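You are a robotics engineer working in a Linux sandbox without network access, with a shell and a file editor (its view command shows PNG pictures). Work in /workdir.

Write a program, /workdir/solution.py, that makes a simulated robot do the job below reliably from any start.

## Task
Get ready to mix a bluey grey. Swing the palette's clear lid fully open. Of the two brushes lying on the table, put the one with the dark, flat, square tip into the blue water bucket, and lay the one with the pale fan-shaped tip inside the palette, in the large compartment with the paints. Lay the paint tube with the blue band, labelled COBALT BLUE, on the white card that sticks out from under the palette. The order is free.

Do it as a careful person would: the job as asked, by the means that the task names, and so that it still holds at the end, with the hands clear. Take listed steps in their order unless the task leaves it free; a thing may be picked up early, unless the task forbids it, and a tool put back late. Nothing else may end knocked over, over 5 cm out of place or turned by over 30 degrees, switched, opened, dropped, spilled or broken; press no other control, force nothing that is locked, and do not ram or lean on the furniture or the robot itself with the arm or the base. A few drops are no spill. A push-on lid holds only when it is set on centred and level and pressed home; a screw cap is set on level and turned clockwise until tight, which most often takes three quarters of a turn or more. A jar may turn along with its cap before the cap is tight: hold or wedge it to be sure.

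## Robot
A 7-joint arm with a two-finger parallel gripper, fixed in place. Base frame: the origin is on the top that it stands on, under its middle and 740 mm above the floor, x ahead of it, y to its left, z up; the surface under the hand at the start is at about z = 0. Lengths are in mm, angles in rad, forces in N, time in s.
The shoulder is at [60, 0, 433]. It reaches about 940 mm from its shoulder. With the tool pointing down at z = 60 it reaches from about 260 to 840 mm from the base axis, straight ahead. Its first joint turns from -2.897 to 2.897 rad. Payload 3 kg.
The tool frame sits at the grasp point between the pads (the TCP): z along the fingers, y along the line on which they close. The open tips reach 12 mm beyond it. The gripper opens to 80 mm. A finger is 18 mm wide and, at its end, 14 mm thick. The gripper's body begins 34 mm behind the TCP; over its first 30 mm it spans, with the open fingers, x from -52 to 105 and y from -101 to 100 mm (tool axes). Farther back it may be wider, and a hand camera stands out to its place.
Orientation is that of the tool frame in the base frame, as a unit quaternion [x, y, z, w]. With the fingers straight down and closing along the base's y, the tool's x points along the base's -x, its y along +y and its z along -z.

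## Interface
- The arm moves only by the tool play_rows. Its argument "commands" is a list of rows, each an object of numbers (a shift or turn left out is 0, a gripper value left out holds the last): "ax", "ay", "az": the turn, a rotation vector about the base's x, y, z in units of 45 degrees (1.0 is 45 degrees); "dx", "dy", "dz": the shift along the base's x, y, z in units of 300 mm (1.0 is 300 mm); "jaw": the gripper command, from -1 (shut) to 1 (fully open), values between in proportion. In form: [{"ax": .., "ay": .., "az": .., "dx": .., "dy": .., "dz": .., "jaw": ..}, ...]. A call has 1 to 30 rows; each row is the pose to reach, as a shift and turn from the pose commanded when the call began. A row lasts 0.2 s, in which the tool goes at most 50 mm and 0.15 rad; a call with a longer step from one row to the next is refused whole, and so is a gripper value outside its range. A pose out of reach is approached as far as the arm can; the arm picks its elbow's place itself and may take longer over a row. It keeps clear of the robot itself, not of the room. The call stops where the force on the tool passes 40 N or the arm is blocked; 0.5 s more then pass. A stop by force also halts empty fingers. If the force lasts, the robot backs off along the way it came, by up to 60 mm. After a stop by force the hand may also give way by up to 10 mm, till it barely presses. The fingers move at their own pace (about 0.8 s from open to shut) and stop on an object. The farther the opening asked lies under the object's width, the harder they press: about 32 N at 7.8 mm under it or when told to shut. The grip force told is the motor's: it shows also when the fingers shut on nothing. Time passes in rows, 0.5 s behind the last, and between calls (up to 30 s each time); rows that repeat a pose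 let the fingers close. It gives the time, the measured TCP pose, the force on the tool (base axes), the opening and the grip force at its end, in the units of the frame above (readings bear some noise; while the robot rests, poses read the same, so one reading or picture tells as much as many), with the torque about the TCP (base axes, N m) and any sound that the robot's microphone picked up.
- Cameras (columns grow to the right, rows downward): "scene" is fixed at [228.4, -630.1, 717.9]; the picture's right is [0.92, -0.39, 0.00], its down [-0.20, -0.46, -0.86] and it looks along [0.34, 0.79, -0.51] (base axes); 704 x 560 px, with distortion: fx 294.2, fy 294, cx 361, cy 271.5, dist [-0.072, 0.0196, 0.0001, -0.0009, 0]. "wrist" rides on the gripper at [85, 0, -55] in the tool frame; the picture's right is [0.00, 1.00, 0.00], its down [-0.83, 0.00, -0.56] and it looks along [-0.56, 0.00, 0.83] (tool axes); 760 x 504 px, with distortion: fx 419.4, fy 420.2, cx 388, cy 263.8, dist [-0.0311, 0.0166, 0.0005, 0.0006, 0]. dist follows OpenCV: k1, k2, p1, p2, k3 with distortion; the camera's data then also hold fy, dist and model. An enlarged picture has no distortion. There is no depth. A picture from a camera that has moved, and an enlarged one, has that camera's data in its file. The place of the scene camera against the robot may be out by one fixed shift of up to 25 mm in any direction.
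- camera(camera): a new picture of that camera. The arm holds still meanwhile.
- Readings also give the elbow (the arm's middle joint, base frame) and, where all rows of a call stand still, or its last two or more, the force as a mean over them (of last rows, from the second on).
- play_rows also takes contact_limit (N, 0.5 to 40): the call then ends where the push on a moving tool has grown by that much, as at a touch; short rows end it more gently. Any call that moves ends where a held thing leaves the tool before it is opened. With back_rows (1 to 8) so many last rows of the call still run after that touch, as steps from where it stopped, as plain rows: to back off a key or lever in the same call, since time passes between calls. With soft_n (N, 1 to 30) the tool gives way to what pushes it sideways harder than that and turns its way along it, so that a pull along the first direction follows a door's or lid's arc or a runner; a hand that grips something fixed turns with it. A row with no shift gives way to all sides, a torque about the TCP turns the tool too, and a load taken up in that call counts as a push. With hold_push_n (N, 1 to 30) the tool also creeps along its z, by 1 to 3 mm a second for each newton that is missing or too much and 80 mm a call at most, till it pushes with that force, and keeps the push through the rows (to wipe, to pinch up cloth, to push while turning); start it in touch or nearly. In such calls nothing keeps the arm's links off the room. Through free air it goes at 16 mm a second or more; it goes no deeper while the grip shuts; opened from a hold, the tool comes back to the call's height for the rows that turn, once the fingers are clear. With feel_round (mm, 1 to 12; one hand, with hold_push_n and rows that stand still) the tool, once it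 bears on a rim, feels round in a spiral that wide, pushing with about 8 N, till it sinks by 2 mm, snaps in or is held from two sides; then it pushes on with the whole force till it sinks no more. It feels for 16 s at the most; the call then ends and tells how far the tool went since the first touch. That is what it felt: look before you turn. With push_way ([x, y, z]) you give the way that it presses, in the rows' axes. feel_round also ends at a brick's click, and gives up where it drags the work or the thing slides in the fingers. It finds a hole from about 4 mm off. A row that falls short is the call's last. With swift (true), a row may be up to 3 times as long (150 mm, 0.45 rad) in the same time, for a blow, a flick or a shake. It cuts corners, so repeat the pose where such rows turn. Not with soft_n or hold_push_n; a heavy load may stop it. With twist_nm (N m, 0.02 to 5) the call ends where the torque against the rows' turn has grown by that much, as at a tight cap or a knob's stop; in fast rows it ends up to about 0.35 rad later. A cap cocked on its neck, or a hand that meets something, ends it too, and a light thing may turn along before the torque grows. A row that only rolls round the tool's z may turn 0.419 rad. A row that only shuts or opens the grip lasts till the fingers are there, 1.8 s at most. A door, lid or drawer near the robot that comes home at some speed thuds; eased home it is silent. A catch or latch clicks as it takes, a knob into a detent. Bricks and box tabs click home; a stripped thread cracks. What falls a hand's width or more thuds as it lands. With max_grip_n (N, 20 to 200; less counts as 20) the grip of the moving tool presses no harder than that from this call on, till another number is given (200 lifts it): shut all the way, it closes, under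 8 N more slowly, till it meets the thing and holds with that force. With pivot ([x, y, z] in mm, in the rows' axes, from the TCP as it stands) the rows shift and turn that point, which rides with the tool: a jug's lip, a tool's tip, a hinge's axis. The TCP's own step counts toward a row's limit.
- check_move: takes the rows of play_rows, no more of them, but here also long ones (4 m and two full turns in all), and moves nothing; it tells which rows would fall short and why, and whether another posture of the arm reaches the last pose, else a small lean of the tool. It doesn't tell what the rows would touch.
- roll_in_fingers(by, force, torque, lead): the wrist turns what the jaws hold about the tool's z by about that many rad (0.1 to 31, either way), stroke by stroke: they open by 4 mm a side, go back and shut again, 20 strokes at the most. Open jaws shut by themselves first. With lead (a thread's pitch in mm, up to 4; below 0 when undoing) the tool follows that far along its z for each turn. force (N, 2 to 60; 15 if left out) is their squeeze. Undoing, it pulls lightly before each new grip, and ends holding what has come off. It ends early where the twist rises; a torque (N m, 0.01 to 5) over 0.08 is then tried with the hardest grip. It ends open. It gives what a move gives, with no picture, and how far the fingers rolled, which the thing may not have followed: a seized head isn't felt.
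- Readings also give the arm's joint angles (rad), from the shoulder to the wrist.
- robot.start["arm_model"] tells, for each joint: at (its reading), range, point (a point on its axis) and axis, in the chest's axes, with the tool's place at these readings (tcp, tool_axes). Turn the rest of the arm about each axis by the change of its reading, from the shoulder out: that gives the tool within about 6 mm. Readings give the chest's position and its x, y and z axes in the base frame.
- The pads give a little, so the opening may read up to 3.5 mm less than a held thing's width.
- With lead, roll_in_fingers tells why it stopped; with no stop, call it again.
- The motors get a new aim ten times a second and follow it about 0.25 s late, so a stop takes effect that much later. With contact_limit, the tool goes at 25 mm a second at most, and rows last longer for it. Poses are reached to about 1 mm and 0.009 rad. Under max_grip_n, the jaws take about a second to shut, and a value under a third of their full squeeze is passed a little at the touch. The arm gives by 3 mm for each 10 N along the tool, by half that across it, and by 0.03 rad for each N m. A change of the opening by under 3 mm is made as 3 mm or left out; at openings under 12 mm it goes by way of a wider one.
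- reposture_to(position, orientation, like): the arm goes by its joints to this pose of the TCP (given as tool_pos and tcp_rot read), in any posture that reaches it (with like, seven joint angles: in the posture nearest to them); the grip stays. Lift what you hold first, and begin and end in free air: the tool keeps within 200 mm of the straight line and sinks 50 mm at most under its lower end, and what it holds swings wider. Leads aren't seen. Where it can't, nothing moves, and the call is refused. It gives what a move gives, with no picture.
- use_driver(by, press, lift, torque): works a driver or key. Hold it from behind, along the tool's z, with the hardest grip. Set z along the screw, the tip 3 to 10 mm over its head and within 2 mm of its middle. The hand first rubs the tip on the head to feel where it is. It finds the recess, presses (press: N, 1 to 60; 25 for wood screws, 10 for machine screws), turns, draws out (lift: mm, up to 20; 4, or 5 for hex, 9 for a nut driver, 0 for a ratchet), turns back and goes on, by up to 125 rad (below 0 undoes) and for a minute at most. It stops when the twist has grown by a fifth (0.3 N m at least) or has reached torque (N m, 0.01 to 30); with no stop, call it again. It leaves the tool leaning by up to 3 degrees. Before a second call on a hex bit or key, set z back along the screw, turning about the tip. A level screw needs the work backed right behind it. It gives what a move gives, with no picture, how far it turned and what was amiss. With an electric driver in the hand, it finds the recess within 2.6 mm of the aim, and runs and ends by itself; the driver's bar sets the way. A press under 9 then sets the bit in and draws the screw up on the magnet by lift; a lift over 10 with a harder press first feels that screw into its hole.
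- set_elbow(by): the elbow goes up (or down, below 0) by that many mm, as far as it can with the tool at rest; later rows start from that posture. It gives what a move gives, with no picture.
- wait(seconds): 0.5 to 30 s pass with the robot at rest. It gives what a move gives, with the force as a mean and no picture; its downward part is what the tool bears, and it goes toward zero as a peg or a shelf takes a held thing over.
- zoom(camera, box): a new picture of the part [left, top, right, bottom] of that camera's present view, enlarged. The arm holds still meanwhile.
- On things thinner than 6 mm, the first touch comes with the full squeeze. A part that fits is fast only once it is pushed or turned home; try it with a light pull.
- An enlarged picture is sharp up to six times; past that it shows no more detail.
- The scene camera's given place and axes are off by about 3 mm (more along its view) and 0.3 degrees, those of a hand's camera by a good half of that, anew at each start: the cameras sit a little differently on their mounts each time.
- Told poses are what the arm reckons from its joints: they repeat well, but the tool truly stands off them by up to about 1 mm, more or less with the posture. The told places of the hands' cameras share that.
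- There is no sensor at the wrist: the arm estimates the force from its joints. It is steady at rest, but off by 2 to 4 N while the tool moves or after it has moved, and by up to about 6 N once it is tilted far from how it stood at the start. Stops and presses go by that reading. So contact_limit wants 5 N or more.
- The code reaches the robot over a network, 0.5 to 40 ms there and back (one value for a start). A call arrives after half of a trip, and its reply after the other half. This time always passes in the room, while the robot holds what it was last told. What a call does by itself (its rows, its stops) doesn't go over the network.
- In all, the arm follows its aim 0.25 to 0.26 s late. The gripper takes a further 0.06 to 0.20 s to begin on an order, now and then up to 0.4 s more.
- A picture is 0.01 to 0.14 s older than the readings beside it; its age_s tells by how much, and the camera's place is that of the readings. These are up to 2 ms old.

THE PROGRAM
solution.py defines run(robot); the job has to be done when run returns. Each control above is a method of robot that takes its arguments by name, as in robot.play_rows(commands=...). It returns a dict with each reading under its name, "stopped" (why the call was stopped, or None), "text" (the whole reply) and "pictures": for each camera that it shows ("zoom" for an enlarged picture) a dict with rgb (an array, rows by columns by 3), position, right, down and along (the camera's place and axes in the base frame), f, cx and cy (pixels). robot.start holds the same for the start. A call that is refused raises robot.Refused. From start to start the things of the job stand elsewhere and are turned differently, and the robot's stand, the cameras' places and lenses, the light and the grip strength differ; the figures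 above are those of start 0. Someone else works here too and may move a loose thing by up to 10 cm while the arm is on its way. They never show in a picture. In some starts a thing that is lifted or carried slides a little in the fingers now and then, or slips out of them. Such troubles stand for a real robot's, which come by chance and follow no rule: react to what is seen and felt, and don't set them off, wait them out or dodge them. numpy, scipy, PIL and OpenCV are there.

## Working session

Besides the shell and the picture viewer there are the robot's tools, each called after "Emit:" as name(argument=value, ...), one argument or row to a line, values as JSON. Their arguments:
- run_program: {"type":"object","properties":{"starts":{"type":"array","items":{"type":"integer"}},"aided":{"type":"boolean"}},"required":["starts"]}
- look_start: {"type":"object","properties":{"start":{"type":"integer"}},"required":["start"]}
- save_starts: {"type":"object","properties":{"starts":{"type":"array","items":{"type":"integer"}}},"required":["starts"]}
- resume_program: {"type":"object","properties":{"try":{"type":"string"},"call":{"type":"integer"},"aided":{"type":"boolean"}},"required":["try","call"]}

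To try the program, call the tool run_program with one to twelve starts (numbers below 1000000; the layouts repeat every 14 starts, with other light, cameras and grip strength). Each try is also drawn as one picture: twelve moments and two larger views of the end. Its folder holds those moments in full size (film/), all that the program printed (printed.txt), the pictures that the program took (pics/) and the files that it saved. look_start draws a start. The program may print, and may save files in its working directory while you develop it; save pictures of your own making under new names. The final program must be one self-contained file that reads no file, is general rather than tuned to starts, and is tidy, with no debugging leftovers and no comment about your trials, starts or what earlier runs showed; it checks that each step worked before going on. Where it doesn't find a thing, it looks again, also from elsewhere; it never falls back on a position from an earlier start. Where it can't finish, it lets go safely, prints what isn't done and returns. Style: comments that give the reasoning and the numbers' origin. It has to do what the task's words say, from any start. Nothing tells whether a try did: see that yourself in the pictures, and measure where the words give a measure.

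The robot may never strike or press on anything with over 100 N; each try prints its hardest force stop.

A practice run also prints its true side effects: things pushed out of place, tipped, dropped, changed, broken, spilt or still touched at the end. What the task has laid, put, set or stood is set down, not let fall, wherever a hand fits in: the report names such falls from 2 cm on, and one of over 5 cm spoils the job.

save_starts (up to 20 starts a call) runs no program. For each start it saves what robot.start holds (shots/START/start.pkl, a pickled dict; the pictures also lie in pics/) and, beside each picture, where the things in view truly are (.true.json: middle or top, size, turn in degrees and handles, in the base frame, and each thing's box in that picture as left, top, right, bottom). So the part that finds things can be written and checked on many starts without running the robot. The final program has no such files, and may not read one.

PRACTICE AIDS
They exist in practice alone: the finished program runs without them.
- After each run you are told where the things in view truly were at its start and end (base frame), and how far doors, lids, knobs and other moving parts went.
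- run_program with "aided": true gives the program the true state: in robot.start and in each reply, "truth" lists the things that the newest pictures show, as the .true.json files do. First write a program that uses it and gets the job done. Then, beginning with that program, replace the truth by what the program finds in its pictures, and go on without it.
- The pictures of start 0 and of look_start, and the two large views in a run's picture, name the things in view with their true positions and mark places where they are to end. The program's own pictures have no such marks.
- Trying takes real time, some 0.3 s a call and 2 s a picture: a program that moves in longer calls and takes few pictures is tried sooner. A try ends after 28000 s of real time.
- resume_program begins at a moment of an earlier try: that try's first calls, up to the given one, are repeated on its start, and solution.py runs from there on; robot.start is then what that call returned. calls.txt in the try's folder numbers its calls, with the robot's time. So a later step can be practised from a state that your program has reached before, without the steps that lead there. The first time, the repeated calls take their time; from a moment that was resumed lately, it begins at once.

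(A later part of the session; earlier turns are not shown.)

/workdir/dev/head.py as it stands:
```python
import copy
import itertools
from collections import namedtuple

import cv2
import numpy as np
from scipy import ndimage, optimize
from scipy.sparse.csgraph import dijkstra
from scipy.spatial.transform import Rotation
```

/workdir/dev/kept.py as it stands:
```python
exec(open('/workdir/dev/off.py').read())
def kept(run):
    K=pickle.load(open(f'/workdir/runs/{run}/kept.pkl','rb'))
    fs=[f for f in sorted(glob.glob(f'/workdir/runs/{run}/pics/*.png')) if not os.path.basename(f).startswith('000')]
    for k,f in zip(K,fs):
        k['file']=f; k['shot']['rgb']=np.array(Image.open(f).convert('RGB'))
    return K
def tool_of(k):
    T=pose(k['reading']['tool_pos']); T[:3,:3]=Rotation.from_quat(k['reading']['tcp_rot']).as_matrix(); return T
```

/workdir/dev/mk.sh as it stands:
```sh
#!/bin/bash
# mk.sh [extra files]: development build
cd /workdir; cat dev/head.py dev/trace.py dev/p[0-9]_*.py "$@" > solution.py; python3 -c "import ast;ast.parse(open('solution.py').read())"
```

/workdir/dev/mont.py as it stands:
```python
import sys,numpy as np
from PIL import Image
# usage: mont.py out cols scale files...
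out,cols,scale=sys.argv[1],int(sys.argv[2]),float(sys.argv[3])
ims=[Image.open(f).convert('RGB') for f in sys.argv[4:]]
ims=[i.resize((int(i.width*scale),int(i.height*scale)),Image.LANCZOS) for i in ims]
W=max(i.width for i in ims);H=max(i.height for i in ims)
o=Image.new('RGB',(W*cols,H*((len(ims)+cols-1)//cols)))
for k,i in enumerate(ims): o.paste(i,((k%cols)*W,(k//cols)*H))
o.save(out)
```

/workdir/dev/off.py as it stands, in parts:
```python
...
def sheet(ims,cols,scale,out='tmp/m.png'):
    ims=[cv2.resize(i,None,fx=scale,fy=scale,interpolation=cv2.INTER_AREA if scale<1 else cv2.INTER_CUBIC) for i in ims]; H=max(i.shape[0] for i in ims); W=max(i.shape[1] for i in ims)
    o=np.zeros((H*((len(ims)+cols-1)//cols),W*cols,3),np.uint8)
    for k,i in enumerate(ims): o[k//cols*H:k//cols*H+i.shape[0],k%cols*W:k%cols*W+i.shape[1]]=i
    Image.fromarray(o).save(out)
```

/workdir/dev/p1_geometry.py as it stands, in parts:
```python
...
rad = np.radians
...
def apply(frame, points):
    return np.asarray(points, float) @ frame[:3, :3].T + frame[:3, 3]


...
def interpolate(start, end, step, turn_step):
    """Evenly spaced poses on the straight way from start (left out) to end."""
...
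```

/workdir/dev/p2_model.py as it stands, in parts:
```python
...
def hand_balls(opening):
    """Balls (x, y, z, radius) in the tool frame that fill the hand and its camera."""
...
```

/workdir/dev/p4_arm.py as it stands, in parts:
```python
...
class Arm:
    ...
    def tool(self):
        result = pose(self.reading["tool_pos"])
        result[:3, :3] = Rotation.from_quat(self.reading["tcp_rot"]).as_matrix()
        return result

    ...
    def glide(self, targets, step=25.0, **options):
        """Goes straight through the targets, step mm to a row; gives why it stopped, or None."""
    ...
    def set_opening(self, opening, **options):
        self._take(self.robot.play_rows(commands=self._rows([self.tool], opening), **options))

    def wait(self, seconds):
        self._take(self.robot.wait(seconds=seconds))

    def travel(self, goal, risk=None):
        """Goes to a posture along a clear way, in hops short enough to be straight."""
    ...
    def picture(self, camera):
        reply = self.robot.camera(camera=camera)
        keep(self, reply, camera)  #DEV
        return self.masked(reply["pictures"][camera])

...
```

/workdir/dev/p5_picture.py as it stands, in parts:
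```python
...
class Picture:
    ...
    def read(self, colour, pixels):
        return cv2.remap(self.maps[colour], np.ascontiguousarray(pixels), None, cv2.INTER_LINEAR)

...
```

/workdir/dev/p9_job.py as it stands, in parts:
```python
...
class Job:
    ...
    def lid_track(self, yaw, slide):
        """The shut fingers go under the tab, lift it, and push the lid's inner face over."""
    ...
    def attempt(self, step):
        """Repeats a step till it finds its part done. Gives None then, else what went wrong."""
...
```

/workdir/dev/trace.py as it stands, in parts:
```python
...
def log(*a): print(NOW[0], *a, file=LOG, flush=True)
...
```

Emit:
run_program(
  starts=[0,1,2,3],
  aided=true,
)

```text
start 0: the program ran to its end; ended at 341 s after 236 calls; force stops 0; side effects: none; picture: runs/017_start0/film.png
truly, at the start (base frame, mm): palette lid middle [587.0, -8.0, 197.0], turned to 0.3 degrees (shut 0.0, open 109.0); flat brush middle [613.0, -454.0, 5.0], turned -56.0 degrees; water bucket middle [798.0, -251.0, 93.0], turned -124.0 degrees; fan stippler brush middle [250.0, -115.0, 4.0], turned 7.0 degrees; palette top [588.0, -6.0, 158.0], turned -130.0 degrees; paint tube middle [230.0, 194.0, 8.0], turned -135.0 degrees; test board middle [560.0, 13.0, 151.0], turned -130.0 degrees
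truly, at the end (base frame, mm): palette lid middle [705.0, 132.0, 265.0], turned to 109.0 degrees (shut 0.0, open 109.0); flat brush middle [613.0, -454.0, 5.0], turned -56.0 degrees; water bucket middle [798.0, -251.0, 93.0], turned -124.0 degrees; fan stippler brush middle [590.0, 4.0, 162.0], turned -40.0 degrees; palette top [589.0, -6.0, 158.0], turned -130.0 degrees; paint tube middle [432.0, 119.0, 161.0], turned -42.0 degrees; test board middle [560.0, 13.0, 151.0], turned -130.0 degrees; bucket handle middle [867.0, -298.0, 110.0], turned to -36.0 degrees (shut -36.0, open 100.0); rigger brush middle [684.0, -102.0, 174.0], turned 50.0 degrees; detail brush middle [697.0, -103.0, 161.0], turned 50.0 degrees; round brush middle [684.0, -87.0, 161.0], turned 50.0 degrees; upper paint drawer middle [548.0, -4.0, 95.0], slid to 0.0 (shut 0.0, open 155.0); palette middle [589.0, -6.0, 169.0], turned -130.0 degrees; lower paint drawer middle [548.0, -4.0, 29.0], slid to 0.0 (shut 0.0, open 155.0); paint chest middle [569.0, 21.0, 74.0], turned -130.0 degrees
truly, parts that move: palette lid turns from 0 (shut) to 109 (open) degrees: 0.3 at the start, 0.3 to 109 on the way, 109 at the end; upper paint drawer slides from 0 (shut) to 155 (open) mm: 0 at the start, 0 to 0 on the way, 0 at the end; easel frame turns from 0 (shut) to 7 (open) degrees: 0 at the start, 0 to 0 on the way, 0 at the end; lower paint drawer slides from 0 (shut) to 155 (open) mm: 0 at the start, 0 to 0 on the way, 0 at the end; bucket handle turns from -36 (shut) to 100 (open) degrees: -36 at the start, -36 to -36 on the way, -36 at the end
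Not done: putting the flat brush into the bucket, as it is no longer between the fingers.

start 1: the program ran to its end; ended at 361 s after 244 calls; force stops 0; side effects: none; picture: runs/017_start1/film.png
truly, at the start (base frame, mm): palette lid middle [622.0, -43.0, 197.0], turned to 0.3 degrees (shut 0.0, open 109.0); flat brush middle [519.0, -379.0, 5.0], turned 119.0 degrees; water bucket middle [878.0, -218.0, 93.0], turned -139.0 degrees; fan stippler brush middle [155.0, -175.0, 4.0], turned -116.0 degrees; palette top [624.0, -41.0, 158.0], turned -130.0 degrees; paint tube middle [265.0, 159.0, 8.0], turned -135.0 degrees; test board middle [595.0, -22.0, 151.0], turned -130.0 degrees; easel frame middle [900.0, 61.0, 537.0], turned to 0.0 degrees (shut 0.0, open 7.0); palette middle [624.0, -41.0, 169.0], turned -130.0 degrees; canvas middle [892.0, 38.0, 638.0], turned -130.0 degrees; rigger brush middle [720.0, -137.0, 187.0], turned 50.0 degrees; upper paint drawer middle [583.0, -39.0, 95.0], slid to 0.0 (shut 0.0, open 155.0)
truly, at the end (base frame, mm): palette lid middle [741.0, 97.0, 265.0], turned to 109.0 degrees (shut 0.0, open 109.0); flat brush middle [519.0, -379.0, 5.0], turned 119.0 degrees; water bucket middle [878.0, -218.0, 93.0], turned -139.0 degrees; fan stippler brush middle [624.0, -29.0, 162.0], turned -39.0 degrees; palette top [624.0, -41.0, 158.0], turned -130.0 degrees; paint tube middle [460.0, 77.0, 161.0], turned 138.0 degrees; test board middle [595.0, -22.0, 151.0], turned -130.0 degrees; rigger brush middle [720.0, -138.0, 174.0], turned 50.0 degrees; detail brush middle [732.0, -138.0, 161.0], turned 50.0 degrees; round brush middle [720.0, -123.0, 161.0], turned 50.0 degrees; upper paint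 drawer middle [583.0, -39.0, 95.0], slid to 0.0 (shut 0.0, open 155.0); bucket handle middle [932.0, -281.0, 110.0], turned to -36.0 degrees (shut -36.0, open 100.0); lower paint drawer middle [583.0, -39.0, 29.0], slid to 0.0 (shut 0.0, open 155.0); palette middle [624.0, -41.0, 169.0], turned -130.0 degrees; paint chest middle [605.0, -14.0, 74.0], turned -130.0 degrees
truly, parts that move: palette lid turns from 0 (shut) to 109 (open) degrees: 0.3 at the start, 0.3 to 109 on the way, 109 at the end; easel frame turns from 0 (shut) to 7 (open) degrees: 0 at the start, 0 to 0 on the way, 0 at the end; upper paint drawer slides from 0 (shut) to 155 (open) mm: 0 at the start, 0 to 0 on the way, 0 at the end; lower paint drawer slides from 0 (shut) to 155 (open) mm: 0 at the start, 0 to 0 on the way, 0 at the end; bucket handle turns from -36 (shut) to 100 (open) degrees: -36 at the start, -36 to -36 on the way, -36 at the end
Not done: putting the flat brush into the bucket, as it is no longer between the fingers.

start 2: the program ran to its end; ended at 192 s after 128 calls; force stops 0; side effects: none; picture: runs/017_start2/film.png
truly, at the start (base frame, mm): palette lid middle [622.0, -43.0, 197.0], turned to 0.3 degrees (shut 0.0, open 109.0); flat brush middle [657.0, -518.0, 5.0], turned 17.0 degrees; water bucket middle [882.0, -201.0, 93.0], turned -130.0 degrees; fan stippler brush middle [390.0, -350.0, 4.0], turned 53.0 degrees; palette top [624.0, -41.0, 158.0], turned -130.0 degrees; paint tube middle [265.0, 159.0, 8.0], turned -135.0 degrees; test board middle [595.0, -22.0, 151.0], turned -130.0 degrees
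truly, at the end (base frame, mm): palette lid middle [740.0, 96.0, 265.0], turned to 109.0 degrees (shut 0.0, open 109.0); water bucket middle [882.0, -201.0, 93.0], turned -130.0 degrees; fan stippler brush middle [625.0, -27.0, 162.0], turned -40.0 degrees; palette top [624.0, -41.0, 158.0], turned -130.0 degrees; paint tube middle [459.0, 70.0, 161.0], turned 139.0 degrees; test board middle [595.0, -22.0, 151.0], turned -130.0 degrees; canvas middle [892.0, 38.0, 638.0], turned -130.0 degrees; easel frame middle [900.0, 61.0, 537.0], turned to 0.0 degrees (shut 0.0, open 7.0); rigger brush middle [720.0, -138.0, 174.0], turned 50.0 degrees; detail brush middle [732.0, -138.0, 161.0], turned 50.0 degrees; round brush middle [719.0, -123.0, 161.0], turned 50.0 degrees
truly, parts that move: palette lid turns from 0 (shut) to 109 (open) degrees: 0.3 at the start, 0.3 to 109 on the way, 109 at the end; upper paint drawer slides from 0 (shut) to 155 (open) mm: 0 at the start, 0 to 0 on the way, 0 at the end; lower paint drawer slides from 0 (shut) to 155 (open) mm: 0 at the start, 0 to 0 on the way, 0 at the end; bucket handle turns from -36 (shut) to 100 (open) degrees: -36 at the start, -36 to -36 on the way, -36 at the end; easel frame turns from 0 (shut) to 7 (open) degrees: 0 at the start, 0 to 0 on the way, 0 at the end

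start 3: the program ran to its end; ended at 249 s after 173 calls; force stops 0; side effects: rigger was pushed out of place; palette was pushed out of place; picture: runs/017_start3/film.png
truly, at the start (base frame, mm): palette lid middle [409.0, -471.0, 197.0], turned to 0.3 degrees (shut 0.0, open 109.0); flat brush middle [87.0, -666.0, 5.0], turned 175.0 degrees; water bucket middle [481.0, -766.0, 93.0], turned -175.0 degrees; fan stippler brush middle [-3.0, -326.0, 4.0], turned 66.0 degrees; palette top [412.0, -471.0, 158.0], turned -175.0 degrees; paint tube middle [300.0, -76.0, 8.0], turned -180.0 degrees; test board middle [405.0, -437.0, 151.0], turned -175.0 degrees
truly, at the end (base frame, mm): palette lid middle [575.0, -457.0, 285.0], turned to 67.8 degrees (shut 0.0, open 109.0); flat brush middle [429.0, -731.0, 98.0], turned -39.0 degrees; water bucket middle [481.0, -766.0, 93.0], turned -175.0 degrees; fan stippler brush middle [-3.0, -326.0, 4.0], turned 66.0 degrees; palette top [477.0, -464.0, 158.0], turned -176.0 degrees; paint tube middle [355.0, -277.0, 161.0], turned -84.0 degrees; test board middle [405.0, -437.0, 151.0], turned -175.0 degrees; canvas middle [657.0, -604.0, 638.0], turned -175.0 degrees; easel frame middle [679.0, -594.0, 537.0], turned to 0.0 degrees (shut 0.0, open 7.0); rigger brush middle [477.0, -600.0, 174.0], turned 4.0 degrees; detail brush middle [482.0, -609.0, 161.0], turned 4.0 degrees; round brush middle [485.0, -590.0, 161.0], turned 4.0 degrees; palette middle [477.0, -464.0, 169.0], turned -176.0 degrees
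truly, parts that move: palette lid turns from 0 (shut) to 109 (open) degrees: 0.3 at the start, 0.3 to 67.8 on the way, 67.8 at the end; easel frame turns from 0 (shut) to 7 (open) degrees: 0 at the start, 0 to 0 on the way, 0 at the end; upper paint drawer slides from 0 (shut) to 155 (open) mm: 0 at the start, 0 to 0 on the way, 0 at the end; lower paint drawer slides from 0 (shut) to 155 (open) mm: 0 at the start, 0 to 0 on the way, 0 at the end; bucket handle turns from -36 (shut) to 100 (open) degrees: -36 at the start, -36 to -36 on the way, -36 at the end
Not done: opening the lid, as the lid's tab is out of reach.
Not done: laying the fan brush in the palette, as the lid is not open.
```

```bash
cd /workdir; cat > dev/lg.sh <<'E'
#!/bin/bash
# lg.sh run [grep -v pattern]
sed -E 's/np.float64\(([-0-9.]*)\)/\1/g; s/np.int64\(([-0-9.]*)\)/\1/g; s/ +/ /g; s/\[ /[/g' /workdir/runs/$1/log.txt | grep -Ev "${2:-^$}" | cut -c1-${3:-150}
E
chmod +x dev/lg.sh; dev/lg.sh 017_start3 | head -50; echo; dev/lg.sh 017_start0 ' card | tray ' | head -32;  echo; dev/lg.sh 017_start2 ' card | tray '| tail -16
```

```text
5.2 tray 0.56 1.0 err [-6 0 0] yaw 0 pitch 0/0
5.2 card 1.0 1.0 err [-7 -2 0] yaw -0 pitch 0/0
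5.2 rough paint tube err [-8 -1 0] yaw -1 pitch 0/82
5.2 rough fan brush 
5.2 rough flat brush err [-9 -3 -1] yaw 1 pitch 0/0
5.2 lid (0, 0) 0.97
24.7 MOVE palette [412 -471 169] -> [478 -464 173] -176.0 4
27.8 MOVE palette [478 -464 173] -> [477 -464 169] -176.0 0
32.9 tray 0.51 1.0 err [6 0 0] yaw 0 pitch 0/0
32.9 card 0.73 0.82 err [-64 -6 0] yaw 1 pitch 0/0
32.9 lid seen 70 0.38 1.0
37.5 tray 0.56 0.99 err [5 -1 0] yaw -0 pitch 0/0
37.5 card 0.43 0.71 err [-61 -6 0] yaw 1 pitch 0/0
37.5 lid seen 69 0.35 1.0
41.9 tray 0.68 1.0 err [-2 4 0] yaw -0 pitch 0/0
41.9 card 0.47 0.53 err [-65 -20 0] yaw 0 pitch 0/0
41.9 lid seen 70 0.13 1.0
41.9 SETBACK open_lid the lid's tab is out of reach
44.1 tray 0.47 0.92 err [5 2 0] yaw 0 pitch 0/0
44.1 card 0.76 0.84 err [-64 -5 0] yaw 0 pitch 0/0
44.1 lid seen 70 0.27 1.0
45.2 tray 0.47 0.9 err [4 2 0] yaw 0 pitch 0/0
45.2 card 0.76 0.84 err [-64 -4 0] yaw 0 pitch 0/0
45.2 lid seen 70 0.28 1.0
47.4 tray 0.68 1.0 err [-1 4 0] yaw -0 pitch 0/0
47.4 card 0.46 0.53 err [-65 -22 0] yaw 0 pitch 0/0
47.4 lid seen 70 0.1 1.0
47.4 SETBACK open_lid the lid's tab is out of reach
50.4 tray 0.47 0.92 err [5 2 0] yaw 0 pitch 0/0
50.4 card 0.76 0.84 err [-65 -4 0] yaw 0 pitch 0/0
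50.4 lid seen 70 0.29 1.0
51.5 tray 0.46 0.9 err [4 3 0] yaw 0 pitch 0/0
51.5 card 0.76 0.84 err [-64 -4 0] yaw 0 pitch 0/0
51.5 lid seen 70 0.29 1.0
54.5 tray 0.68 1.0 err [-1 4 0] yaw -0 pitch 0/0
54.5 card 0.47 0.53 err [-65 -21 0] yaw 0 pitch 0/0
54.5 lid seen 70 0.11 1.0
54.5 SETBACK open_lid the lid's tab is out of reach
56.7 tray 0.48 0.92 err [5 2 0] yaw 0 pitch 0/0
56.7 card 0.76 0.84 err [-64 -5 0] yaw 0 pitch 0/0
56.7 lid seen 70 0.29 1.0
57.8 tray 0.48 0.9 err [4 2 0] yaw 0 pitch 0/0
57.8 card 0.76 0.84 err [-65 -5 0] yaw 0 pitch 0/0
57.8 lid seen 70 0.29 1.0
60.0 tray 0.68 1.0 err [-1 4 0] yaw -0 pitch 0/0
60.0 card 0.46 0.53 err [-65 -20 0] yaw 0 pitch 0/0
60.0 lid seen 70 0.13 1.0
60.0 SETBACK open_lid the lid's tab is out of reach
63.0 tray 0.48 0.92 err [5 2 0] yaw 0 pitch 0/0
63.0 card 0.75 0.84 err [-64 -5 0] yaw 0 pitch 0/0

3.2 rough paint tube err [-12 33 0] yaw -7 pitch 0/82
3.2 rough fan brush err [-8 27 0] yaw -1 pitch 0/0
3.2 rough flat brush err [-2 2 -1] yaw -0 pitch 0/0
3.2 lid (0, 0) 0.89
29.1 lid seen 111 0.63 1.0
36.2 found paint tube 0.83 err [1 1 1] yaw 2 pitch 4/82
36.2 bring paint tube (19, 3.52, 1.53)
46.1 confirm 0.72 0.8 [-4. 2. 0.] err [1 1 0] yaw 2 pitch 0/82
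47.8 shut paint tube -0.1 27.5 16.2
60.0 lowered 0.2 err [0 0 0] yaw 0 pitch -0/82
68.4 found paint tube 0.58 err [-2 1 3] yaw 3 pitch 5/82
72.7 found fan brush 0.75 err [-4 0 1] yaw -1 pitch 1/0
72.7 bring fan brush (0, 3.7, 1.18)
89.4 confirm 0.6 0.64 [0. 1. 0.] err [-4 0 0] yaw -1 pitch 0/0
90.5 shut fan brush -0.6 7.6 31.7
95.4 hold 0.44 0.44 18 kept err [-3 -1 -1] yaw -0 pitch 0/0 seen err [4 1 -1] yaw -0 pitch 11/0
100.8 hold 0.39 0.44 28 kept err [-4 3 0] yaw -0 pitch -0/0 seen err [6 -4 -1] yaw 0 pitch 16/0
106.3 lowered -0.2 err [-3 2 0] yaw 0 pitch 0/0
113.9 found fan brush 0.71 err [-2 3 0] yaw -0 pitch 1/0
118.1 bucket 0.44 1.0 err [0 3 0] yaw 124 pitch 0/0
122.9 found flat brush 0.77 err [0 3 -2] yaw -0 pitch 1/0
122.9 dip gap 9 lean 12 1.94
122.9 dip gap 8 lean 0 1.96
122.9 dip gap 10 lean 22 2.29
122.9 dip gap 18 lean 16 2.57
122.9 dip gap 8 lean 0 1.59
122.9 dip gap 16 lean 16 2.89
122.9 dip gap 18 lean 16 3.47
122.9 bring flat brush (0, 1.75, 1.94)
138.4 confirm 0.13 1.0 [-1. 1. 0.] err [0 3 -1] yaw -0 pitch 0/0
138.4 SETBACK dip_flat it is no longer between the fingers
147.4 bucket 0.4 1.0 err [0 2 0] yaw 124 pitch 0/0

143.2 dip gap 24 lean 7 4.64
143.2 dip gap 9 lean 4 1.74
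143.2 dip gap 18 lean 16 4.24
143.2 dip gap 47 lean 10 4.95
143.2 dip gap 30 lean 1 3.94
143.2 bring flat brush (1, 1.97, 2.09)
160.6 confirm 0.4 0.49 [5. 1. 0.] err [-1 1 -1] yaw -0 pitch 0/0
161.8 shut flat brush -0.1 4.3 26.1
164.7 hold 0.29 0.35 54 kept err [-2 0 0] yaw 0 pitch -0/1 seen err [11 5 -24] yaw 0 pitch -23/1
164.7 dip gap 8 lean 0 2.16
171.6 hold 0.35 0.25 67 kept err [0 0 3] yaw -15 pitch -89/91 seen err [30 13 -22] yaw -0 pitch -68/91
171.6 bucket again 0.27 0.41 [-4. -2.]
181.6 lowered 0.2 err [0 0 3] yaw -111 pitch -90/91
182.6 MOVE flat br [838 -201 106] -> [824 -203 103] 10.0 99
183.8 MOVE flat br [824 -203 103] -> [899 -183 81] -165.0 47
187.6 MOVE flat br [899 -183 81] -> [886 -191 63] -168.0 35
```

```bash
cd /workdir; head -24 runs/017_start3/calls.txt | tr '\n' ';'; ls runs/017_start3/film; P=runs/017_start3/pics; ls $P | grep png | head -8; python3 dev/mont.py tmp/m.png 2 1.0 $(ls $P/*wrist.png | sed -n '2,4p') $(ls runs/017_start3/film/* | sed -n 2p)
```

```text
1 2.2 s reposture_to;2 3.7 s reposture_to;3 5.2 s reposture_to;4 5.2 s camera;5 9.1 s play_rows;6 11.1 s reposture_to;7 12.9 s reposture_to;8 13.9 s reposture_to;9 14.7 s play_rows;10 17.4 s play_rows;11 19.7 s play_rows;12 24.7 s play_rows;13 27.8 s play_rows;14 29.3 s wait;15 30.5 s play_rows;16 31.8 s reposture_to;17 32.9 s reposture_to;18 32.9 s camera;19 35.1 s reposture_to;20 37.5 s reposture_to;21 37.5 s camera;22 39.5 s reposture_to;23 41.9 s reposture_to;24 41.9 s camera;00_0s.png
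01_17s.png
02_44s.png
03_63s.png
04_82s.png
05_97s.png
06_126s.png
07_141s.png
08_161s.png
09_193s.png
10_228s.png
11_249s.png
000_scene.png
000_wrist.png
005_wrist.png
023_wrist.png
027_wrist.png
030_wrist.png
033_wrist.png
035_wrist.png
```

View /workdir/tmp/m.png

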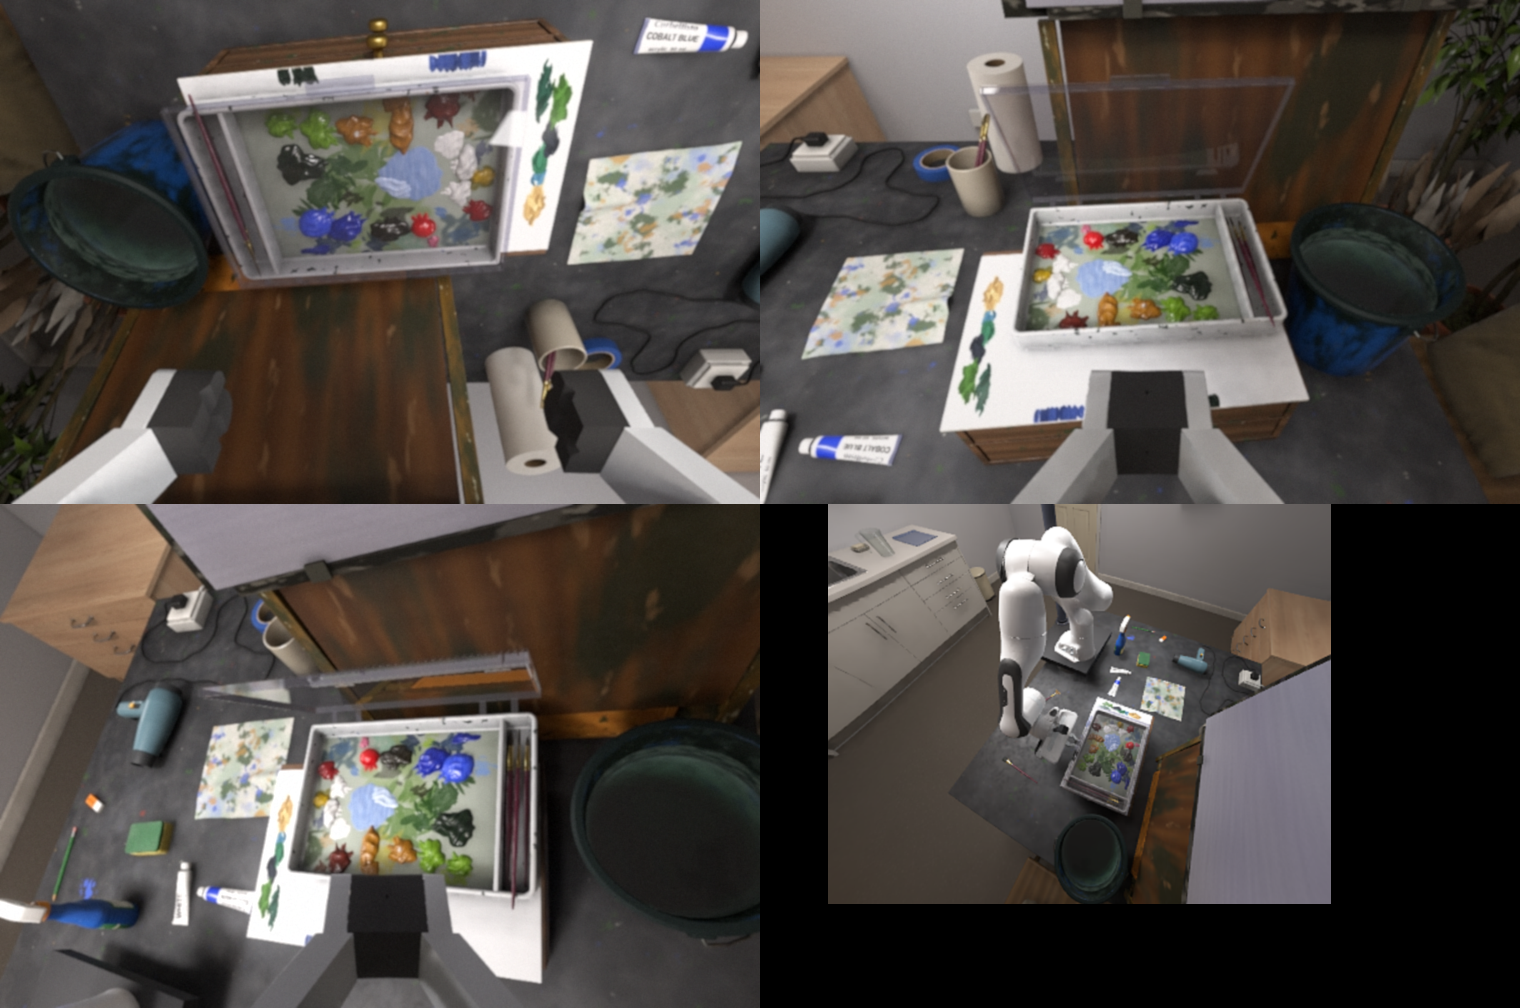

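```bash
cd /workdir; cat > tmp/x.py <<'E'

def run(robot):
    job=Job(robot); arm=job.arm; S=job.survey
    def tr():
        T={t['name']:t for t in arm.reading['truth'] if 'centre' in t}; return T
    job.attempt(job.prepare)
    ways = [(yaw, slide) for yaw in (0, 15, -15, 30, -30, 40) for slide in (0, -60, 60)]
    plans = job.handling.plans([job.lid_track(rad(yaw), slide) for yaw, slide in ways],[abs(yaw) / 40 + abs(slide) / 200 for yaw, slide in ways], hand_balls(0), key=1, ignore=("lid", "tray"))
    track=plans[0].track; arm.set_opening(0); arm.travel(plans[0].posture); arm.glide(track[:1]); arm.glide(track[1:2],step=5)
    arm.picture('scene'); arm.wait(0.5); f0=np.array(arm.reading['force']); p0=None
    for a,b in zip(track[1:10],track[2:11]):
        for t in interpolate(a,b,25,1):
            arm.glide([t],step=5); T=tr(); f=(np.array(arm.reading['force'])-f0)@S.tray[:3,:3]
            P=np.array(T['palette']['centre']); p0=P if p0 is None else p0
            L={k:v for k,v in T['palette lid'].items() if k not in('name','centre','box','size','handles')}
            log(apply(np.linalg.inv(S.tray),arm.tool[:3,3]).round(),f.round(1),((P-p0)@S.tray[:3,:3]).round(),T['palette']['tilt'],L)
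            if np.linalg.norm(P-p0)>25: return
E
dev/mk.sh tmp/x.py
```

```text
(no output)
```

Emit:
run_program(
  starts=[3,2],
  aided=true,
)

```text
start 3: the program ran to its end; ended at 31 s after 21 calls; force stops 0; side effects: rigger was pushed out of place; palette lid is still touched; picture: runs/018_start3/film.png
truly, at the start (base frame, mm): palette lid middle [409.0, -471.0, 197.0], turned to 0.3 degrees (shut 0.0, open 109.0); flat brush middle [87.0, -666.0, 5.0], turned 175.0 degrees; water bucket middle [481.0, -766.0, 93.0], turned -175.0 degrees; fan stippler brush middle [-3.0, -326.0, 4.0], turned 66.0 degrees; palette top [412.0, -471.0, 158.0], turned -175.0 degrees; paint tube middle [300.0, -76.0, 8.0], turned -180.0 degrees; test board middle [405.0, -437.0, 151.0], turned -175.0 degrees
truly, at the end (base frame, mm): palette lid middle [481.0, -465.0, 260.0], turned to 36.7 degrees (shut 0.0, open 109.0); flat brush middle [87.0, -666.0, 5.0], turned 175.0 degrees; water bucket middle [481.0, -766.0, 93.0], turned -175.0 degrees; palette top [442.0, -468.0, 158.0], turned -176.0 degrees; paint tube middle [300.0, -76.0, 8.0], turned -180.0 degrees; test board middle [405.0, -437.0, 151.0], turned -175.0 degrees; palette middle [442.0, -468.0, 169.0], turned -176.0 degrees; rigger brush middle [441.0, -604.0, 174.0], turned 4.0 degrees; round brush middle [451.0, -593.0, 161.0], turned 4.0 degrees; detail brush middle [449.0, -613.0, 161.0], turned 4.0 degrees; paint chest middle [417.0, -438.0, 74.0], turned -175.0 degrees; easel frame middle [679.0, -594.0, 537.0], turned to 0.0 degrees (shut 0.0, open 7.0); bucket handle middle [488.0, -849.0, 110.0], turned to -36.0 degrees (shut -36.0, open 100.0); canvas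 middle [657.0, -604.0, 638.0], turned -175.0 degrees
truly, parts that move: palette lid turns from 0 (shut) to 109 (open) degrees: 0.3 at the start, 0.3 to 36.7 on the way, 36.7 at the end; easel frame turns from 0 (shut) to 7 (open) degrees: 0 at the start, 0 to 0 on the way, 0 at the end; upper paint drawer slides from 0 (shut) to 155 (open) mm: 0 at the start, 0 to 0 on the way, 0 at the end; lower paint drawer slides from 0 (shut) to 155 (open) mm: 0 at the start, 0 to 0 on the way, 0 at the end; bucket handle turns from -36 (shut) to 100 (open) degrees: -36 at the start, -36 to -36 on the way, -36 at the end

start 2: the program ran to its end; ended at 39 s after 28 calls; force stops 0; side effects: none; picture: runs/018_start2/film.png
truly, at the start (base frame, mm): palette lid middle [622.0, -43.0, 197.0], turned to 0.3 degrees (shut 0.0, open 109.0); flat brush middle [657.0, -518.0, 5.0], turned 17.0 degrees; water bucket middle [882.0, -201.0, 93.0], turned -130.0 degrees; fan stippler brush middle [390.0, -350.0, 4.0], turned 53.0 degrees; palette top [624.0, -41.0, 158.0], turned -130.0 degrees; paint tube middle [265.0, 159.0, 8.0], turned -135.0 degrees; test board middle [595.0, -22.0, 151.0], turned -130.0 degrees
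truly, at the end (base frame, mm): palette lid middle [741.0, 96.0, 265.0], turned to 109.0 degrees (shut 0.0, open 109.0); flat brush middle [657.0, -518.0, 5.0], turned 17.0 degrees; water bucket middle [882.0, -201.0, 93.0], turned -130.0 degrees; fan stippler brush middle [390.0, -350.0, 4.0], turned 53.0 degrees; palette top [624.0, -41.0, 158.0], turned -130.0 degrees; paint tube middle [265.0, 159.0, 8.0], turned -135.0 degrees; test board middle [595.0, -22.0, 151.0], turned -130.0 degrees; palette middle [624.0, -41.0, 169.0], turned -130.0 degrees; round brush middle [720.0, -123.0, 161.0], turned 50.0 degrees; rigger brush middle [720.0, -138.0, 174.0], turned 50.0 degrees; easel frame middle [900.0, 61.0, 537.0], turned to 0.0 degrees (shut 0.0, open 7.0); detail brush middle [732.0, -138.0, 161.0], turned 50.0 degrees; upper paint drawer middle [583.0, -39.0, 95.0], slid to 0.0 (shut 0.0, open 155.0); paint chest middle [605.0, -14.0, 74.0], turned -130.0 degrees; canvas middle [892.0, 38.0, 638.0], turned -130.0 degrees; lower paint drawer middle [583.0, -39.0, 29.0], slid to 0.0 (shut 0.0, open 155.0)
truly, parts that move: palette lid turns from 0 (shut) to 109 (open) degrees: 0.3 at the start, 0.3 to 109 on the way, 109 at the end; upper paint drawer slides from 0 (shut) to 155 (open) mm: 0 at the start, 0 to 0 on the way, 0 at the end; lower paint drawer slides from 0 (shut) to 155 (open) mm: 0 at the start, 0 to 0 on the way, 0 at the end; bucket handle turns from -36 (shut) to 100 (open) degrees: -36 at the start, -36 to -36 on the way, -36 at the end; easel frame turns from 0 (shut) to 7 (open) degrees: 0 at the start, 0 to 0 on the way, 0 at the end
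```

```bash
cd /workdir; dev/lg.sh 018_start3 'rough|tray|card|MOVE' 200; dev/lg.sh 018_start2 'rough|tray|card|MOVE' 200
```

```text
19.9 [123. -0. 194.] [-2.7 0.4 -1. ] [0. 0. 0.] 0 {'moves': 'turns', 'axis': [-0.08, 1.0, 0.0], 'pivot': [524.0, -461.0, 166.0], 'now': 3.2, 'shut_open': [0.0, 109.0]}
21.2 [119. -0. 212.] [-2. -0.9 -0.9] [0. 0. 0.] 0 {'moves': 'turns', 'axis': [-0.08, 1.0, 0.0], 'pivot': [524.0, -461.0, 166.0], 'now': 7.0, 'shut_open': [0.0, 109.0]}
22.5 [115. -0. 231.] [-2.3 0.1 -1.3] [0. 0. 0.] 0 {'moves': 'turns', 'axis': [-0.08, 1.0, 0.0], 'pivot': [524.0, -461.0, 166.0], 'now': 11.5, 'shut_open': [0.0, 109.0]}
23.9 [107. 0. 245.] [-1. -0.5 -1.5] [-1. 0. 0.] 0 {'moves': 'turns', 'axis': [-0.08, 1.0, 0.0], 'pivot': [525.0, -461.0, 166.0], 'now': 15.3, 'shut_open': [0.0, 109.0]}
25.2 [98. -0. 260.] [-0.1 -2.2 -1.4] [-4. -1. 0.] 0 {'moves': 'turns', 'axis': [-0.08, 1.0, 0.0], 'pivot': [529.0, -461.0, 166.0], 'now': 19.3, 'shut_open': [0.0, 109.0]}
26.5 [89. 0. 274.] [0.7 0.4 -0.6] [-6. -0. 0.] 0 {'moves': 'turns', 'axis': [-0.08, 1.0, 0.0], 'pivot': [530.0, -461.0, 165.0], 'now': 23.1, 'shut_open': [0.0, 109.0]}
28.1 [71. -0. 291.] [-0.2 0.6 1.4] [-14. -1. 0.] 0 {'moves': 'turns', 'axis': [-0.08, 1.0, 0.0], 'pivot': [539.0, -460.0, 165.0], 'now': 28.1, 'shut_open': [0.0, 109.0]}
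29.6 [51. -0. 306.] [1.1 0.5 0.2] [-21. -0. 0.] 0 {'moves': 'turns', 'axis': [-0.08, 1.0, 0.0], 'pivot': [546.0, -460.0, 165.0], 'now': 33.0, 'shut_open': [0.0, 109.0]}
31.1 [33. 0. 318.] [-1.7 -0.6 -0.6] [-30. -0. 0.] 0 {'moves': 'turns', 'axis': [-0.08, 1.0, 0.0], 'pivot': [555.0, -459.0, 166.0], 'now': 36.7, 'shut_open': [0.0, 109.0]}
15.4 [124. -0. 194.] [1.5 -1.5 -1.8] [0. 0. 0.] 0 {'moves': 'turns', 'axis': [-0.76, 0.65, 0.0], 'pivot': [697.0, 45.0, 166.0], 'now': 3.1, 'shut_open': [0.0, 109.0]}
16.7 [119. 1. 212.] [1.4 -0.9 -2.1] [0. 0. 0.] 0 {'moves': 'turns', 'axis': [-0.76, 0.65, 0.0], 'pivot': [697.0, 45.0, 166.0], 'now': 7.8, 'shut_open': [0.0, 109.0]}
18.1 [115. -0. 231.] [1.6 0.2 -1.8] [0. 0. 0.] 0 {'moves': 'turns', 'axis': [-0.76, 0.65, 0.0], 'pivot': [697.0, 45.0, 166.0], 'now': 12.6, 'shut_open': [0.0, 109.0]}
19.4 [106. 0. 245.] [0.5 -1.1 -1.5] [0. 0. 0.] 0 {'moves': 'turns', 'axis': [-0.76, 0.65, 0.0], 'pivot': [697.0, 45.0, 166.0], 'now': 16.4, 'shut_open': [0.0, 109.0]}
20.7 [98. 0. 259.] [1.6 -0.9 -2.8] [0. 0. 0.] 0 {'moves': 'turns', 'axis': [-0.76, 0.65, 0.0], 'pivot': [697.0, 45.0, 166.0], 'now': 20.7, 'shut_open': [0.0, 109.0]}
22.1 [88. -0. 274.] [1. 0.1 -2.7] [0. 0. 0.] 0 {'moves': 'turns', 'axis': [-0.76, 0.65, 0.0], 'pivot': [697.0, 45.0, 166.0], 'now': 24.9, 'shut_open': [0.0, 109.0]}
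23.6 [70. -0. 291.] [1.8 1. -1.8] [0. 0. 0.] 0 {'moves': 'turns', 'axis': [-0.76, 0.65, 0.0], 'pivot': [697.0, 45.0, 166.0], 'now': 30.6, 'shut_open': [0.0, 109.0]}
25.2 [52. 0. 307.] [0.5 -1.2 -2.3] [0. 0. 0.] 0 {'moves': 'turns', 'axis': [-0.76, 0.65, 0.0], 'pivot': [697.0, 45.0, 166.0], 'now': 36.2, 'shut_open': [0.0, 109.0]}
26.7 [34. -0. 318.] [1.1 -0.8 -0.1] [0. 0. 0.] 0 {'moves': 'turns', 'axis': [-0.76, 0.65, 0.0], 'pivot': [697.0, 45.0, 166.0], 'now': 40.9, 'shut_open': [0.0, 109.0]}
28.2 [15. -0. 331.] [2.3 -0.5 -0.6] [0. 0. 0.] 0 {'moves': 'turns', 'axis': [-0.76, 0.65, 0.0], 'pivot': [697.0, 45.0, 166.0], 'now': 47.2, 'shut_open': [0.0, 109.0]}
29.8 [-5. 0. 339.] [1.5 -3.1 -0.7] [0. 0. 0.] 0 {'moves': 'turns', 'axis': [-0.76, 0.65, 0.0], 'pivot': [697.0, 45.0, 166.0], 'now': 53.0, 'shut_open': [0.0, 109.0]}
31.3 [-24. 0. 349.] [0.6 -2.7 -1.4] [0. 0. 0.] 0 {'moves': 'turns', 'axis': [-0.76, 0.65, 0.0], 'pivot': [697.0, 45.0, 166.0], 'now': 59.0, 'shut_open': [0.0, 109.0]}
32.7 [-42. -0. 353.] [1.7 -0.9 -0.7] [0. 0. 0.] 0 {'moves': 'turns', 'axis': [-0.76, 0.65, 0.0], 'pivot': [697.0, 45.0, 166.0], 'now': 64.1, 'shut_open': [0.0, 109.0]}
34.0 [-58. 0. 358.] [2.7 -0.5 -1.7] [0. 0. 0.] 0 {'moves': 'turns', 'axis': [-0.76, 0.65, 0.0], 'pivot': [697.0, 45.0, 166.0], 'now': 68.9, 'shut_open': [0.0, 109.0]}
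35.3 [-76. -0. 361.] [1.8 0.2 -2. ] [0. 0. 0.] 0 {'moves': 'turns', 'axis': [-0.76, 0.65, 0.0], 'pivot': [697.0, 45.0, 166.0], 'now': 74.1, 'shut_open': [0.0, 109.0]}
36.7 [-93. -0. 362.] [0.5 0.7 -0.8] [0. 0. 0.] 0 {'moves': 'turns', 'axis': [-0.76, 0.65, 0.0], 'pivot': [697.0, 45.0, 166.0], 'now': 78.8, 'shut_open': [0.0, 109.0]}
37.8 [-108. 0. 362.] [1.3 1.1 -0.6] [0. 0. 0.] 0 {'moves': 'turns', 'axis': [-0.76, 0.65, 0.0], 'pivot': [697.0, 45.0, 166.0], 'now': 83.2, 'shut_open': [0.0, 109.0]}
39.0 [-121. -0. 361.] [1.7 1.4 -1.3] [0. 0. 0.] 0 {'moves': 'turns', 'axis': [-0.76, 0.65, 0.0], 'pivot': [697.0, 45.0, 166.0], 'now': 109.0, 'shut_open': [0.0, 109.0]}
```

```bash
cd /workdir; cat > dev/pic.py <<'E'
# pic.py scale cols run:time[:k] ... -> tmp/m.png (pictures taken at those times)
exec(open('/workdir/dev/kept.py').read())
ims=[]
for a in sys.argv[3:]:
    r,t,*n=a.split(':'); K=[k for k in kept(r) if abs(k['time']-float(t))<0.15]
    ims+=[k['shot']['rgb'] for k in (K if not n else [K[int(n[0])]])]
sheet(ims,int(sys.argv[2]),float(sys.argv[1]))
E
dev/lg.sh 017_start1 | grep -E 'bring flat|confirm' | sed -n 3,4p;  dev/lg.sh 017_start3 | grep -E 'bring flat|confirm|hold|lowered' | tail -5; python3 dev/pic.py 1 2 017_start0:138.4 017_start2:160.6 017_start2:164.7 017_start2:171.6:0
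```

```text
125.2 bring flat brush (0, 2.26, 2.9)
140.3 confirm 0.19 1.0 [-0. 3. 0.] err [0 -2 -1] yaw -0 pitch 0/0
201.7 bring flat brush (1, 1.8, 2.7)
216.0 confirm 0.49 0.49 [-3. 5. 0.] err [2 -3 -1] yaw 0 pitch 0/0
220.1 hold 0.18 0.32 37 kept err [1 -4 0] yaw 0 pitch 0/0 seen err [0 2 -20] yaw 0 pitch -14/0
227.7 hold 0.31 0.36 50 kept err [0 0 5] yaw 2 pitch -87/92 seen err [20 -16 -9] yaw -47 pitch -70/92
238.5 lowered -0.2 err [1 -1 4] yaw 2 pitch -87/92
```

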